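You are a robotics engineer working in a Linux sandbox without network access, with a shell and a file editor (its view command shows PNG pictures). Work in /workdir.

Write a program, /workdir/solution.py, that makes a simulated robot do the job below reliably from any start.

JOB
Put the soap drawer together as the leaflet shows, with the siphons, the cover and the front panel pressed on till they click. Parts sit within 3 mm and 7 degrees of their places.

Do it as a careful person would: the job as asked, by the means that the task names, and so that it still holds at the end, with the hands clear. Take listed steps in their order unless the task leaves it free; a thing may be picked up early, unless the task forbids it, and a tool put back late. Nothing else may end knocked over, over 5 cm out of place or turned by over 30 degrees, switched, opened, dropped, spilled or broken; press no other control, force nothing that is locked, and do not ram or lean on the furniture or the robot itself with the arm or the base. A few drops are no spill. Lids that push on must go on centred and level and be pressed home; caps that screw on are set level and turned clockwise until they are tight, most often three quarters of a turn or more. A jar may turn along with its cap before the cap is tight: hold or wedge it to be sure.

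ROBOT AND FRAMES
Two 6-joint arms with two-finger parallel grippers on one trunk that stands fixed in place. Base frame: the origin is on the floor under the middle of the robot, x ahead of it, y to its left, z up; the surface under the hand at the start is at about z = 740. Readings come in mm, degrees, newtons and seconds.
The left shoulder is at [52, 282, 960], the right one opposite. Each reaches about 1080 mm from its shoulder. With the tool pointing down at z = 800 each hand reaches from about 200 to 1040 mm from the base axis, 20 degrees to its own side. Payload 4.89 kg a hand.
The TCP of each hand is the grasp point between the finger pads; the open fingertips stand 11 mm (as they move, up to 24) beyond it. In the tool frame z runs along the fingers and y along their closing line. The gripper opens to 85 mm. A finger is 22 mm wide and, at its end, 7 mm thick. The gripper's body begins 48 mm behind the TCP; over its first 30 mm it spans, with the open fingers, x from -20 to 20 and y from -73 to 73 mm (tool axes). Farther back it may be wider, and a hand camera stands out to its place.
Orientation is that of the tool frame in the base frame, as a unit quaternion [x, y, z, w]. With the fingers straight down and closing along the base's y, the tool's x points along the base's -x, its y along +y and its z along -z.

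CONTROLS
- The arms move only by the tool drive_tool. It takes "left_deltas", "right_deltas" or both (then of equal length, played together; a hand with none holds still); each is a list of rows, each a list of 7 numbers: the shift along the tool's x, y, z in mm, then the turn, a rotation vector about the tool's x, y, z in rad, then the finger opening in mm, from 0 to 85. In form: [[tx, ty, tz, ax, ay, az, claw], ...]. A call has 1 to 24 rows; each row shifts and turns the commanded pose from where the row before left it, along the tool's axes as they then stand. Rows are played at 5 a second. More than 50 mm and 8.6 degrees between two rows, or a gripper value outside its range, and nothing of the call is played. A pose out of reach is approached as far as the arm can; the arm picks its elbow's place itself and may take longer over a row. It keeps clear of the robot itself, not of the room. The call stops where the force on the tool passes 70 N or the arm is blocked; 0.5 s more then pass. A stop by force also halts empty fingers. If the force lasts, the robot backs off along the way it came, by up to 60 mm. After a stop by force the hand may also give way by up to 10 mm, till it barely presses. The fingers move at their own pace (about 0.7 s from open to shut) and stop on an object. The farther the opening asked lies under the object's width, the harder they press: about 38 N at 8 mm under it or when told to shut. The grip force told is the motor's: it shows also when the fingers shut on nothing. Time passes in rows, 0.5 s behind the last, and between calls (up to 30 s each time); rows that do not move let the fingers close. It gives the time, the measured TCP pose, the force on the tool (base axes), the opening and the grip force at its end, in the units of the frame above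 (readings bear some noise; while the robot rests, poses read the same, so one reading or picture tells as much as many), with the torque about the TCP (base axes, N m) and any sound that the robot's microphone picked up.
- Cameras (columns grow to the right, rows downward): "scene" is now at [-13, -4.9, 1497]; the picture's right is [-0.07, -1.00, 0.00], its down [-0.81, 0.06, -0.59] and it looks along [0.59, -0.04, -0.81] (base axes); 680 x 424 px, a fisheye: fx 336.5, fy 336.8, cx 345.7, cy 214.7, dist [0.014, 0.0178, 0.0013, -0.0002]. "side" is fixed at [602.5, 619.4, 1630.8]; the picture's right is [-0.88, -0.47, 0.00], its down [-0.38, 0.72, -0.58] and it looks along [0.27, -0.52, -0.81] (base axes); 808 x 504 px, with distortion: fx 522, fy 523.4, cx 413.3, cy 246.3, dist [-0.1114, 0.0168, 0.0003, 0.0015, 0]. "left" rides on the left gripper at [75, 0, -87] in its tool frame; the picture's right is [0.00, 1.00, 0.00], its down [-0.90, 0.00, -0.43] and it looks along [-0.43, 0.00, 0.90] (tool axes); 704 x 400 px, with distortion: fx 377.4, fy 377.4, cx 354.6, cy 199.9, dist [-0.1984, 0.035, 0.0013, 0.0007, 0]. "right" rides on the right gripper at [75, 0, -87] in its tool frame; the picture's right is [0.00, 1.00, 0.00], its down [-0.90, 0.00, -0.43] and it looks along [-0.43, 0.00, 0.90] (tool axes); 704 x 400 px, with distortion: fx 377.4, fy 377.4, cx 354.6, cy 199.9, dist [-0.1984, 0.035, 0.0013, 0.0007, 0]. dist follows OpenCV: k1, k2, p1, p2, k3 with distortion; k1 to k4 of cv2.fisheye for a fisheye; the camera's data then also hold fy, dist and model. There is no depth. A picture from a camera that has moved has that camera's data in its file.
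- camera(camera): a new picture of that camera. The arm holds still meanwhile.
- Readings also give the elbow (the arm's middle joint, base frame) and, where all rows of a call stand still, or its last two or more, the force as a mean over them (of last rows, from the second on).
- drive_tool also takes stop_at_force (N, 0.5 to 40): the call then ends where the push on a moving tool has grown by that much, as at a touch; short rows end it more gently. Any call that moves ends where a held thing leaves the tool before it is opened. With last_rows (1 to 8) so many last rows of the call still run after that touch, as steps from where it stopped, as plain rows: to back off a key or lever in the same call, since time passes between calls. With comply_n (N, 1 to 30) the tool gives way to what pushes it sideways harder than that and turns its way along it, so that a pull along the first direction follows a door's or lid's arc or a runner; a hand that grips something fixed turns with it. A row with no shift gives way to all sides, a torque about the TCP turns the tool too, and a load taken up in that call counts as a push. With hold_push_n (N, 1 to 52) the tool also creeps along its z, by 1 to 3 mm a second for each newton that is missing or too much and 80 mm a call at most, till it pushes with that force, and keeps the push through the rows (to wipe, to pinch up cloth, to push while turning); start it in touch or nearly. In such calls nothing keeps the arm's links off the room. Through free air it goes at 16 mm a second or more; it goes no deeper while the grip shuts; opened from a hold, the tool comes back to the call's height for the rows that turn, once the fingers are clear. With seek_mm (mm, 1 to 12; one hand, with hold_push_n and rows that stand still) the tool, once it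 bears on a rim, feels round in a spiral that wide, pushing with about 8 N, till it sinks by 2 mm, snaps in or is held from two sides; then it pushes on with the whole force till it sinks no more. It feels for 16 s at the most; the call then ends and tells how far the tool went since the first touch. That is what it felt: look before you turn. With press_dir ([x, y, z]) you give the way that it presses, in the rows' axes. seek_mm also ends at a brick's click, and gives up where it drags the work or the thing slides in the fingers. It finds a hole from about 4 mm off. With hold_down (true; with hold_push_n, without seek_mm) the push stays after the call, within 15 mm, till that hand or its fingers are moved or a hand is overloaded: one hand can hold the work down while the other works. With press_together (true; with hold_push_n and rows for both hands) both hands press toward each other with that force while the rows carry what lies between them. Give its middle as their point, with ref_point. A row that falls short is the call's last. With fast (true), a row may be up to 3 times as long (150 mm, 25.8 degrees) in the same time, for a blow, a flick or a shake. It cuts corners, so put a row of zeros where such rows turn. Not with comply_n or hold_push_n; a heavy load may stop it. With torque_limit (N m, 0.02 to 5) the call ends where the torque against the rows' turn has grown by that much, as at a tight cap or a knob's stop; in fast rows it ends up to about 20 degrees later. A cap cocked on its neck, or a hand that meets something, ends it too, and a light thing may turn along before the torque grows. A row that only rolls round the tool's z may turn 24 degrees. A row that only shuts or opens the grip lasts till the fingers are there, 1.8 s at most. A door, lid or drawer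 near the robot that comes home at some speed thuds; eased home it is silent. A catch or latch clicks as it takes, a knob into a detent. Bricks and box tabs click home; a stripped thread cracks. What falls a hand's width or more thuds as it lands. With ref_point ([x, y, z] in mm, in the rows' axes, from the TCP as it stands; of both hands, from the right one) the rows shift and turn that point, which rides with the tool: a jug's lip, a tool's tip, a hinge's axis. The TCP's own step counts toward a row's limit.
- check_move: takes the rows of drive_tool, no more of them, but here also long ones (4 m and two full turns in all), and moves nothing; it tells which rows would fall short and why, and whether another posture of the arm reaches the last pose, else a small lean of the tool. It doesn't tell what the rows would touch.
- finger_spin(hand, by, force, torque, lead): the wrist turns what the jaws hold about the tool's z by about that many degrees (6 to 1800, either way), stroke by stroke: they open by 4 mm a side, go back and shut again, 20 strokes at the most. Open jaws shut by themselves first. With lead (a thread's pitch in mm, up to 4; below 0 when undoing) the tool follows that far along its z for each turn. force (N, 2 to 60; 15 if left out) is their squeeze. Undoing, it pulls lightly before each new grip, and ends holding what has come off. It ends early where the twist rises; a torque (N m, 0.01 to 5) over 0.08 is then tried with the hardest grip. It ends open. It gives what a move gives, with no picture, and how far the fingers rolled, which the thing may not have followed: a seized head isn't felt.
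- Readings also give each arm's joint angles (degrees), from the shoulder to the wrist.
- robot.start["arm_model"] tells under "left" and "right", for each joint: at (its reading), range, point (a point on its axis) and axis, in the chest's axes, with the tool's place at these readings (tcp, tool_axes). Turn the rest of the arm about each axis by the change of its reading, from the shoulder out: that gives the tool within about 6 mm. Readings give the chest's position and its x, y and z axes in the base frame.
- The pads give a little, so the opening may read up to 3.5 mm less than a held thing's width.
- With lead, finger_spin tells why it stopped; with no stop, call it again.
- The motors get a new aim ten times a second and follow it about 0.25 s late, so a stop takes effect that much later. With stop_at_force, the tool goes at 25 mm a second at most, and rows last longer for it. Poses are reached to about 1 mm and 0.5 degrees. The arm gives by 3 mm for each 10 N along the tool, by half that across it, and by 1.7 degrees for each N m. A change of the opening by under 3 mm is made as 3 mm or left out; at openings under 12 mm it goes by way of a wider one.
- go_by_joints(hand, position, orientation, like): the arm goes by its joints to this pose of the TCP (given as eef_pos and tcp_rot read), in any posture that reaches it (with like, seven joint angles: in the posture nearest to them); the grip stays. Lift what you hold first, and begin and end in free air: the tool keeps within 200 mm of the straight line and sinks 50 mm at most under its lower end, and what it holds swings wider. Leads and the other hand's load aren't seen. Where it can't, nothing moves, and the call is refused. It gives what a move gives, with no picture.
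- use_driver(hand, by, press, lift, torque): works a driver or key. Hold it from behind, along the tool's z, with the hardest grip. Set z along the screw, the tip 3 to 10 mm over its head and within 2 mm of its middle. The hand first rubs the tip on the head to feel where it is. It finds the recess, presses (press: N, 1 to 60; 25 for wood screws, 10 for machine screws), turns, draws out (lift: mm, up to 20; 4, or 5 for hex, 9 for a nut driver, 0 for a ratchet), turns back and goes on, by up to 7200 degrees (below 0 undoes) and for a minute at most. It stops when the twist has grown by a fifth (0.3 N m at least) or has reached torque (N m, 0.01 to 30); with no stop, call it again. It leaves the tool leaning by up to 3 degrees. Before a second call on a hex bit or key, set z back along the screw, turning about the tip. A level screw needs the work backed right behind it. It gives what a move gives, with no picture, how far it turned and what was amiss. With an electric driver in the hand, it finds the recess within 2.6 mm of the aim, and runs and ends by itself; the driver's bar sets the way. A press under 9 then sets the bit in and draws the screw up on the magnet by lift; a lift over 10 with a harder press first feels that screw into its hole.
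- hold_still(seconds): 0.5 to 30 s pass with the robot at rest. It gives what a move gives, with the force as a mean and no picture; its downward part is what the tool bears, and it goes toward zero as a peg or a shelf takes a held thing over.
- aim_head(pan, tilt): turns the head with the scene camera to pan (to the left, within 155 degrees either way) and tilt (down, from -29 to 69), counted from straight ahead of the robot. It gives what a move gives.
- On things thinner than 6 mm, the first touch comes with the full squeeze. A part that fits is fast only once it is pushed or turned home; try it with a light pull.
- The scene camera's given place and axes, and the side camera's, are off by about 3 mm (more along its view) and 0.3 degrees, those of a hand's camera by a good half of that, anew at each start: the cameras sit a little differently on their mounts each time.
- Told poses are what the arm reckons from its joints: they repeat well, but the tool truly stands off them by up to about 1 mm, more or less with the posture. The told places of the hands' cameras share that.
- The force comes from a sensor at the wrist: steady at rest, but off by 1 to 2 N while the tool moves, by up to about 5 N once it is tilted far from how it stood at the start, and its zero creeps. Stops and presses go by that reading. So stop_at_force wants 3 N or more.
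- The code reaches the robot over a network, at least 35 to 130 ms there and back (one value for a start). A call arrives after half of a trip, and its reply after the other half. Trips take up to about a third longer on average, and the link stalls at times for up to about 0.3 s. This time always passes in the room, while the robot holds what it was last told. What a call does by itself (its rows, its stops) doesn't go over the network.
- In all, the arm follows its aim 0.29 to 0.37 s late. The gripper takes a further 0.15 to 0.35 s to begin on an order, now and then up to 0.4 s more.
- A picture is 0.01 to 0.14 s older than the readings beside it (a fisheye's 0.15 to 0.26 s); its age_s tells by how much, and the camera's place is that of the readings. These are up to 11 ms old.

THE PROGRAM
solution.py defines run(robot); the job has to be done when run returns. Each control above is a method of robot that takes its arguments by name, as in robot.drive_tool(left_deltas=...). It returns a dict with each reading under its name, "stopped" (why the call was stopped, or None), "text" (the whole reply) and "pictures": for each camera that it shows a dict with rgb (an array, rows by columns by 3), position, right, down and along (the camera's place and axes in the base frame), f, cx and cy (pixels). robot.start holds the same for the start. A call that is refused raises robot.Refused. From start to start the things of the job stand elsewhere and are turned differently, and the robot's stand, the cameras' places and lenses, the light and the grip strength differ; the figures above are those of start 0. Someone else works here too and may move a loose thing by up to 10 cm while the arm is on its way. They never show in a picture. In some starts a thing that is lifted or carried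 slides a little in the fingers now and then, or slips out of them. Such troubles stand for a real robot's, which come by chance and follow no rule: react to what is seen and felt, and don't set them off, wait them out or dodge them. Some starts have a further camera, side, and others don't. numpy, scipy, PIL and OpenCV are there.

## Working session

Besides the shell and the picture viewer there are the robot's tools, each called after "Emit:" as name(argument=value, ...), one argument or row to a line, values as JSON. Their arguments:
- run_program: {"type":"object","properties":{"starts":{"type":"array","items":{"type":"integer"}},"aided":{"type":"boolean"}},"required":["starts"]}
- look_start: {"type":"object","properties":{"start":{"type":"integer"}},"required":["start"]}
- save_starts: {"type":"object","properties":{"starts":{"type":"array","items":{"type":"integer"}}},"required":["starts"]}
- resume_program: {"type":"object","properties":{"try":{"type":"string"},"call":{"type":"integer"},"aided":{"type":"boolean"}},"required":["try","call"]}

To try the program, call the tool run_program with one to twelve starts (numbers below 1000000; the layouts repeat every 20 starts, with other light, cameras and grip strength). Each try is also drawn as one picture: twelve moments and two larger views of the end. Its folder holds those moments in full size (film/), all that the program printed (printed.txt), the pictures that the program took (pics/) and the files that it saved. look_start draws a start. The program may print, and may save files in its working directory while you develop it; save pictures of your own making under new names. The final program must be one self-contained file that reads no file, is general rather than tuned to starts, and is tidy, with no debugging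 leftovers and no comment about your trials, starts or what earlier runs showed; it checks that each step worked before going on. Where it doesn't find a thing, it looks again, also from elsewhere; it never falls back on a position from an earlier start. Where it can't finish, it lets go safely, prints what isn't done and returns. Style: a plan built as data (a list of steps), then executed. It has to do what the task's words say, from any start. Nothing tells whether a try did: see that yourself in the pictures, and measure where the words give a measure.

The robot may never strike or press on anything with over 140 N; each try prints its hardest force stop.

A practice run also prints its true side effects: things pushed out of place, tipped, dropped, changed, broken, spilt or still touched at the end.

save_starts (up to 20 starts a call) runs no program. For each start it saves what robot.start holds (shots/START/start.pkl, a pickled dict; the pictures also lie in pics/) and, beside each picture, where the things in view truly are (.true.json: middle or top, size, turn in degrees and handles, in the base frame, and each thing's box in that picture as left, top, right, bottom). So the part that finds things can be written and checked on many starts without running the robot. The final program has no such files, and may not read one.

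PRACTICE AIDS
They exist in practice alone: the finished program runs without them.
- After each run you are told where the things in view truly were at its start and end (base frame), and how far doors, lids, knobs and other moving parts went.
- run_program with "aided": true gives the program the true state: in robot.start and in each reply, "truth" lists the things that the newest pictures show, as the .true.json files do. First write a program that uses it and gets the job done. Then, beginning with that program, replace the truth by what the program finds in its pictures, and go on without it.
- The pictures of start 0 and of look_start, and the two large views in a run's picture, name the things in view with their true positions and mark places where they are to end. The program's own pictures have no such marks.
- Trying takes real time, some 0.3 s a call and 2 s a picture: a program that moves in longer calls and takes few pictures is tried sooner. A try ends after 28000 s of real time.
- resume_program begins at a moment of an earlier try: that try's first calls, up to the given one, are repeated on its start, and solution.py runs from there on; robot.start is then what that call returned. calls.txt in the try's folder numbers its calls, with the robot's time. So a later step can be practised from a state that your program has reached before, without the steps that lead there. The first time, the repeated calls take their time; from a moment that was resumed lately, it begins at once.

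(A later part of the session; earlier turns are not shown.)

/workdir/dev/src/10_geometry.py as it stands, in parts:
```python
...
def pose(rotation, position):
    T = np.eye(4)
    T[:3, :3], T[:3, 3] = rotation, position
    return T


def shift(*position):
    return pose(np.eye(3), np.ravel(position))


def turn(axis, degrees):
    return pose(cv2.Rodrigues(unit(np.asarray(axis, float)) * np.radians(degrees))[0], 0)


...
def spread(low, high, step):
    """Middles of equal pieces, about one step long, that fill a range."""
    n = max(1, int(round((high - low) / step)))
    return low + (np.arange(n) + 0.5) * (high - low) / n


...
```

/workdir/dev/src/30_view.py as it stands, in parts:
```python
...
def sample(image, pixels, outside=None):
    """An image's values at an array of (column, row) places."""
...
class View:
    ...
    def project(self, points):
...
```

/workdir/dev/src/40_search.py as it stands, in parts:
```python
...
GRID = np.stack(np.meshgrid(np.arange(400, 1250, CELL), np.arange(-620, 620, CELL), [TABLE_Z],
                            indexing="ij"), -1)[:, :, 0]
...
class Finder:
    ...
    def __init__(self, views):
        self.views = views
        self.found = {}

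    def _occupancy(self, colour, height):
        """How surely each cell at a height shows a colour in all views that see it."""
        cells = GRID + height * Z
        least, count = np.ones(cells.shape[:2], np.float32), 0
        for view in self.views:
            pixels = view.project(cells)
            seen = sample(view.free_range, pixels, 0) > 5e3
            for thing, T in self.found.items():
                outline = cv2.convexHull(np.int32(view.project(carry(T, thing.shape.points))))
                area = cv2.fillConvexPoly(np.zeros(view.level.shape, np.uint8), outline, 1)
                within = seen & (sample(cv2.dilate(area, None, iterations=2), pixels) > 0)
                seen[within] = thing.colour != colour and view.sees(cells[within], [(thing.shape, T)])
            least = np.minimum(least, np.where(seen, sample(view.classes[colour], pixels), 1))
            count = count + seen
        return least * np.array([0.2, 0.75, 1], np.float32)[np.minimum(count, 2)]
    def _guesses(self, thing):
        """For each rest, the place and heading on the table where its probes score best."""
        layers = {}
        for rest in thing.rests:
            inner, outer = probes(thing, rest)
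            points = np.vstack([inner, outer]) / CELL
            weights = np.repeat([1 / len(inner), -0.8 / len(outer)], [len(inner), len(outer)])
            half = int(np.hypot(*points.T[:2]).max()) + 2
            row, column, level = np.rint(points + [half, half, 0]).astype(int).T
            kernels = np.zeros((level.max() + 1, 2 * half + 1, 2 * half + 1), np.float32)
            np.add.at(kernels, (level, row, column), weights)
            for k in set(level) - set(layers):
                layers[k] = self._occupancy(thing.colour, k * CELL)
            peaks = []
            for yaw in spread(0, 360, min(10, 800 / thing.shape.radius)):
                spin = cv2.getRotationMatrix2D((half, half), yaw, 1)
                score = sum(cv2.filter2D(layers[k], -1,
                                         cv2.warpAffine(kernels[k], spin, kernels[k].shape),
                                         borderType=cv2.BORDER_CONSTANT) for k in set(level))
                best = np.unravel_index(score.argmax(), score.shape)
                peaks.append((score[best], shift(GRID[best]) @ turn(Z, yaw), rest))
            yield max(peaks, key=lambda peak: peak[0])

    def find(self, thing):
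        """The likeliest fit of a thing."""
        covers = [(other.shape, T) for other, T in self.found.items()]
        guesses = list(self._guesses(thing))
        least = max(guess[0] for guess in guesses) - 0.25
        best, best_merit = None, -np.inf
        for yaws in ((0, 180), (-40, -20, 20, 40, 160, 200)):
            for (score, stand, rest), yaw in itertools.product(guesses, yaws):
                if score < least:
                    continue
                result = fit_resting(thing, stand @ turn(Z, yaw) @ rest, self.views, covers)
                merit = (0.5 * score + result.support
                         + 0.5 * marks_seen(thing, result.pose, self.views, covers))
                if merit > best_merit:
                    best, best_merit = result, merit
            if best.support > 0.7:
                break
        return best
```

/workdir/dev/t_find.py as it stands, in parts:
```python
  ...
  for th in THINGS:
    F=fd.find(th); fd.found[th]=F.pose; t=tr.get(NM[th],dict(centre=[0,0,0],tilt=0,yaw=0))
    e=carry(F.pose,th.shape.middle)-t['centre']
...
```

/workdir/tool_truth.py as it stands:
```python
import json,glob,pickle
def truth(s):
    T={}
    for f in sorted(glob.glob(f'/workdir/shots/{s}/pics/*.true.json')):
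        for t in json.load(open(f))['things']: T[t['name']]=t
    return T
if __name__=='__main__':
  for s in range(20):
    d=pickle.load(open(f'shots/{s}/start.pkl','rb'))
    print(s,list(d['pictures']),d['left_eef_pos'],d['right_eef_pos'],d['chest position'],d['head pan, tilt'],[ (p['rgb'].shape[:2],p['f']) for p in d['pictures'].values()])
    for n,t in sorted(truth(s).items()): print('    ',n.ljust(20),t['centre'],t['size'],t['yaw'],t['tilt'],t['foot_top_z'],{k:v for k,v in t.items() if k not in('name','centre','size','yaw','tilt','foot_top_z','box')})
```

View /workdir/v/a.jpg

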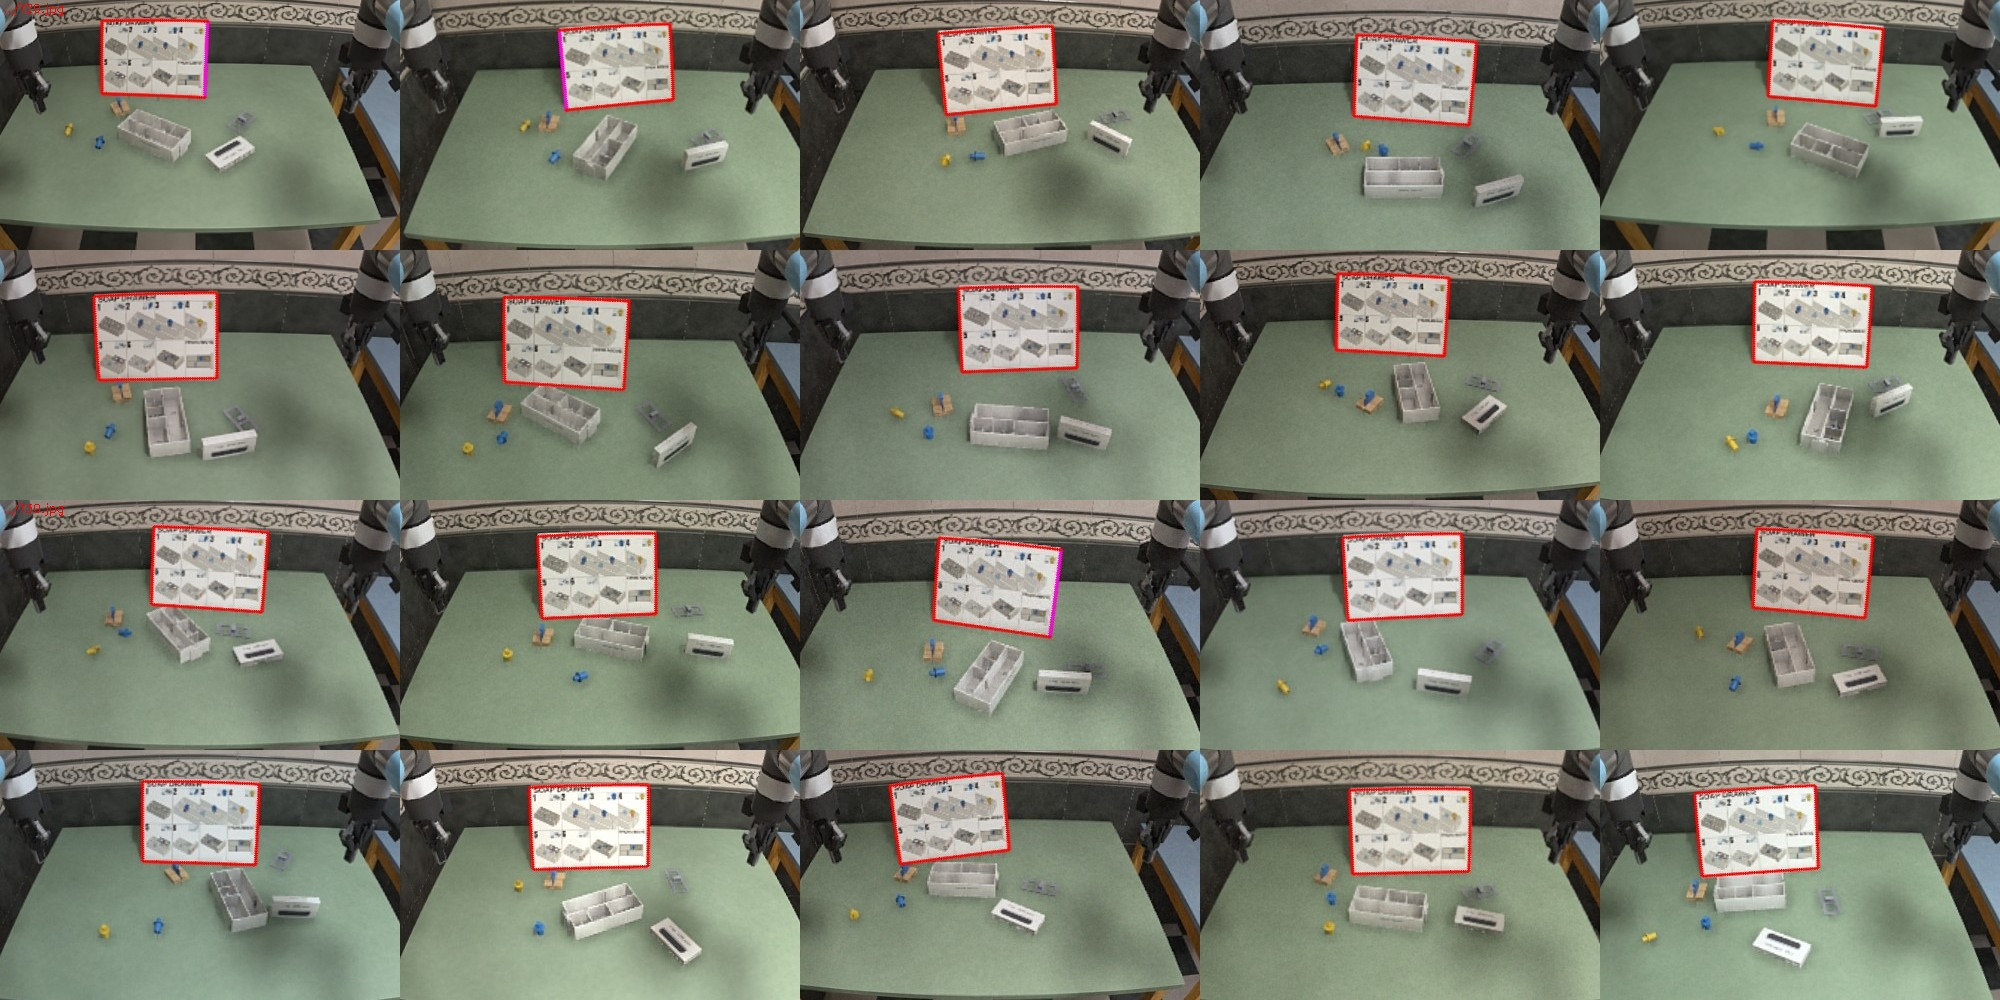

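```bash
cd /workdir/dev && python3 - <<'E'
p='src/40_search.py'; s=open(p).read()
s=s.replace("""        self.found = {}

""","""        self.found = {}
        green = np.any([sample(np.float32(view.table), view.project(GRID), 0) > 0.5
                        for view in views], axis=0)
        patches, _ = ndimage.label(ndimage.binary_opening(green, iterations=5))
        largest = patches == np.bincount(patches[patches > 0], minlength=1).argmax()
        self.table = cv2.fillConvexPoly(np.zeros(green.shape, np.uint8),
                                        cv2.convexHull(cv2.findNonZero(np.uint8(largest))), 1)

    def align_on(self, thing, T):
        \"\"\"Shift the cameras a little, so that all of them show a thing in the same place.\"\"\"
        for view in self.views:
            alone = fit(thing, T, [view], T, (3, 3, 1, 0.01, 0.01, 0.3))
            if alone.support > 0.6:
                view.eye = view.eye + T[:3, 3] - alone.pose[:3, 3]

""",1)
s=s.replace('''"""For each rest, the place and heading on the table where its probes score best."""''','''"""For each rest, the places and headings on the table where its probes score best."""''')
a=s.index("            peaks = []"); b=s.index("    def find(")
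s=s[:a]+"""            yaws, scores = spread(0, 360, min(10, 800 / thing.shape.radius)), []
            for yaw in yaws:
                spin = cv2.getRotationMatrix2D((half, half), yaw, 1)
                scores.append(sum(
                    cv2.filter2D(layers[k], -1, cv2.warpAffine(kernels[k], spin, kernels[k].shape),
                                 borderType=cv2.BORDER_CONSTANT) for k in set(level)))
            score, best_yaw = np.max(scores, 0) * self.table, yaws[np.argmax(scores, 0)]
            for _ in range(3):
                at = np.unravel_index(score.argmax(), score.shape)
                yield score[at], shift(GRID[at]) @ turn(Z, best_yaw[at]), rest
                score[np.linalg.norm(GRID - GRID[at], axis=-1) < thing.shape.radius] = -1

"""+s[b:]
open(p,'w').write(s)
p='t_find.py'; s=open(p).read()
s=s.replace("fd.found[th]=F.pose;","fd.found[th]=F.pose; th is DRAWER and fd.align_on(th,F.pose);").replace("; pass","; print(round(F.support,2),end=' ')")
open(p,'w').write(s)
E
export OMP_NUM_THREADS=1 OPENBLAS_NUM_THREADS=1; python3 t_find.py $(seq 20 29) > /tmp/a.txt & python3 t_find.py $(seq 30 39) > /tmp/b.txt; wait; tail -qn +3 /tmp/a.txt /tmp/b.txt | sed 's/le u.*t63//; s/sl \(u....\) e[0-9]* y[-0-9]* t[-0-9]*/sl \1/'
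```

```text
0.82 0.76 20    dr u0.86 e2 y-0 t0  fr u0.99 e1 y-0 t-0  co u0.88 e2 y180 t0  sl u0.94  fl u0.82 e3 y177 t3  bl u0.87 e3 y181 t0  ye u0.71 e3 y188 t2
0.81 0.83 21    dr u0.87 e3 y0 t0  fr u0.96 e2 y-0 t0  co u0.89 e3 y180 t0  sl u0.94  fl u0.72 e2 y-0 t1  bl u0.91 e3 y181 t0  ye u0.92 e4 y180 t-0
0.83 0.78 22    dr u0.83 e4 y0 t0  fr u0.93 e2 y0 t0  co u0.90 e3 y-0 t0  sl u0.90  fl u0.71 e3 y177 t2  bl u0.90 e4 y180 t-2  ye u0.96 e5 y180 t-0
0.82 0.75 23    dr u0.82 e2 y1 t0  fr u0.90 e2 y0 t0  co u0.91 e3 y-0 t0  sl u0.55  fl u0.84 e2 y179 t3  bl u0.99 e2 y179 t-1  ye u1.00 e3 y180 t-1
0.8 0.82 24    dr u0.74 e4 y-0 t0  fr u0.95 e4 y0 t0  co u0.94 e5 y180 t0  sl u0.91  fl u0.70 e4 y-2 t1  bl u0.92 e4 y180 t-1  ye u0.95 e5 y178 t-2
0.76 0.83 25    dr u0.83 e1 y-0 t0  fr u0.95 e1 y-0 t0  co u0.97 e2 y180 t0  sl u0.92  fl u0.82 e3 y181 t1  bl u0.88 e1 y181 t2  ye u0.99 e1 y80 t1
0.79 0.81 26    dr u0.84 e1 y-0 t0  fr u0.93 e1 y-0 t0  co u0.94 e1 y-1 t0  sl u0.87  fl u0.74 e1 y181 t1  bl u0.97 e1 y180 t-0  ye u1.00 e2 y-85 t2
0.76 0.81 27    dr u0.70 e3 y-0 t0  fr u0.96 e2 y0 t1  co u0.89 e3 y180 t0  sl u0.88  fl u0.83 e2 y180 t2  bl u0.98 e2 y263 t1  ye u0.93 e3 y179 t1
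0.76 0.76 28    dr u0.82 e3 y-0 t0  fr u0.91 e3 y-0 t-0  co u0.94 e3 y-0 t0  sl u0.90  fl u0.85 e1 y1 t1  bl u0.98 e2 y88 t2  ye u0.96 e3 y181 t-1
0.77 0.78 29    dr u0.92 e3 y0 t0  fr u0.96 e1 y-0 t0  co u0.92 e3 y180 t0  sl u0.91  fl u0.80 e2 y179 t2  bl u0.98 e3 y-73 t1  ye u0.90 e4 y180 t0
13.057899236679077
0.78 0.81 30    dr u0.82 e2 y0 t0  fr u0.98 e1 y0 t-0  co u0.94 e2 y181 t0  sl u0.91  fl u0.79 e3 y180 t2  bl u0.96 e2 y180 t-1  ye u0.95 e2 y179 t-1
0.82 0.77 31    dr u0.91 e4 y-0 t0  fr u0.97 e4 y1 t0  co u0.92 e5 y1 t0  sl u0.89  fl u0.81 e3 y1 t2  bl u0.91 e3 y180 t-1  ye u0.93 e4 y263 t2
0.84 0.82 32    dr u0.77 e2 y-0 t0  fr u0.99 e2 y0 t0  co u0.91 e2 y180 t0  sl u0.95  fl u0.84 e2 y0 t0  bl u0.89 e2 y180 t-0  ye u1.00 e2 y180 t-0
0.77 0.82 33    dr u0.87 e2 y-0 t0  fr u0.99 e2 y0 t0  co u0.88 e3 y180 t0  sl u0.86  fl u0.79 e3 y1 t1  bl u0.93 e3 y181 t-1  ye u0.91 e3 y180 t-1
0.76 0.86 34    dr u0.88 e4 y0 t0  fr u0.98 e3 y-0 t0  co u0.93 e4 y-0 t0  sl u0.90  fl u0.80 e2 y0 t1  bl u0.91 e4 y180 t1  ye u0.94 e3 y180 t1
0.83 0.82 35    dr u0.83 e3 y-0 t0  fr u0.99 e2 y0 t0  co u0.85 e3 y-0 t0  sl u0.87  fl u0.88 e4 y-1 t2  bl u0.90 e2 y180 t1  ye u1.00 e1 y58 t1
0.8 0.77 36    dr u0.85 e2 y-0 t0  fr u0.99 e3 y-0 t0  co u0.90 e4 y-0 t0  sl u0.91  fl u0.80 e3 y180 t0  bl u1.00 e1 y-78 t2  ye u0.98 e2 y177 t1
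0.76 0.78 37    dr u0.67 e2 y-0 t0  fr u0.96 e2 y-0 t0  co u0.93 e3 y-0 t0  sl u0.86  fl u0.80 e2 y180 t2  bl u0.94 e2 y180 t0  ye u1.00 e2 y180 t-1
0.76 0.83 38    dr u0.65 e4 y1 t0  fr u0.95 e3 y0 t-0  co u0.87 e3 y180 t0  sl u0.84  fl u0.74 e3 y181 t1  bl u0.98 e2 y249 t1  ye u0.97 e3 y267 t1
0.78 0.79 39    dr u0.78 e3 y-0 t0  fr u0.89 e3 y0 t0  co u0.94 e3 y-0 t0  sl u0.86  fl u0.76 e3 y180 t2  bl u0.99 e3 y-63 t1  ye u0.90 e3 y181 t-2
12.663479804992676
```

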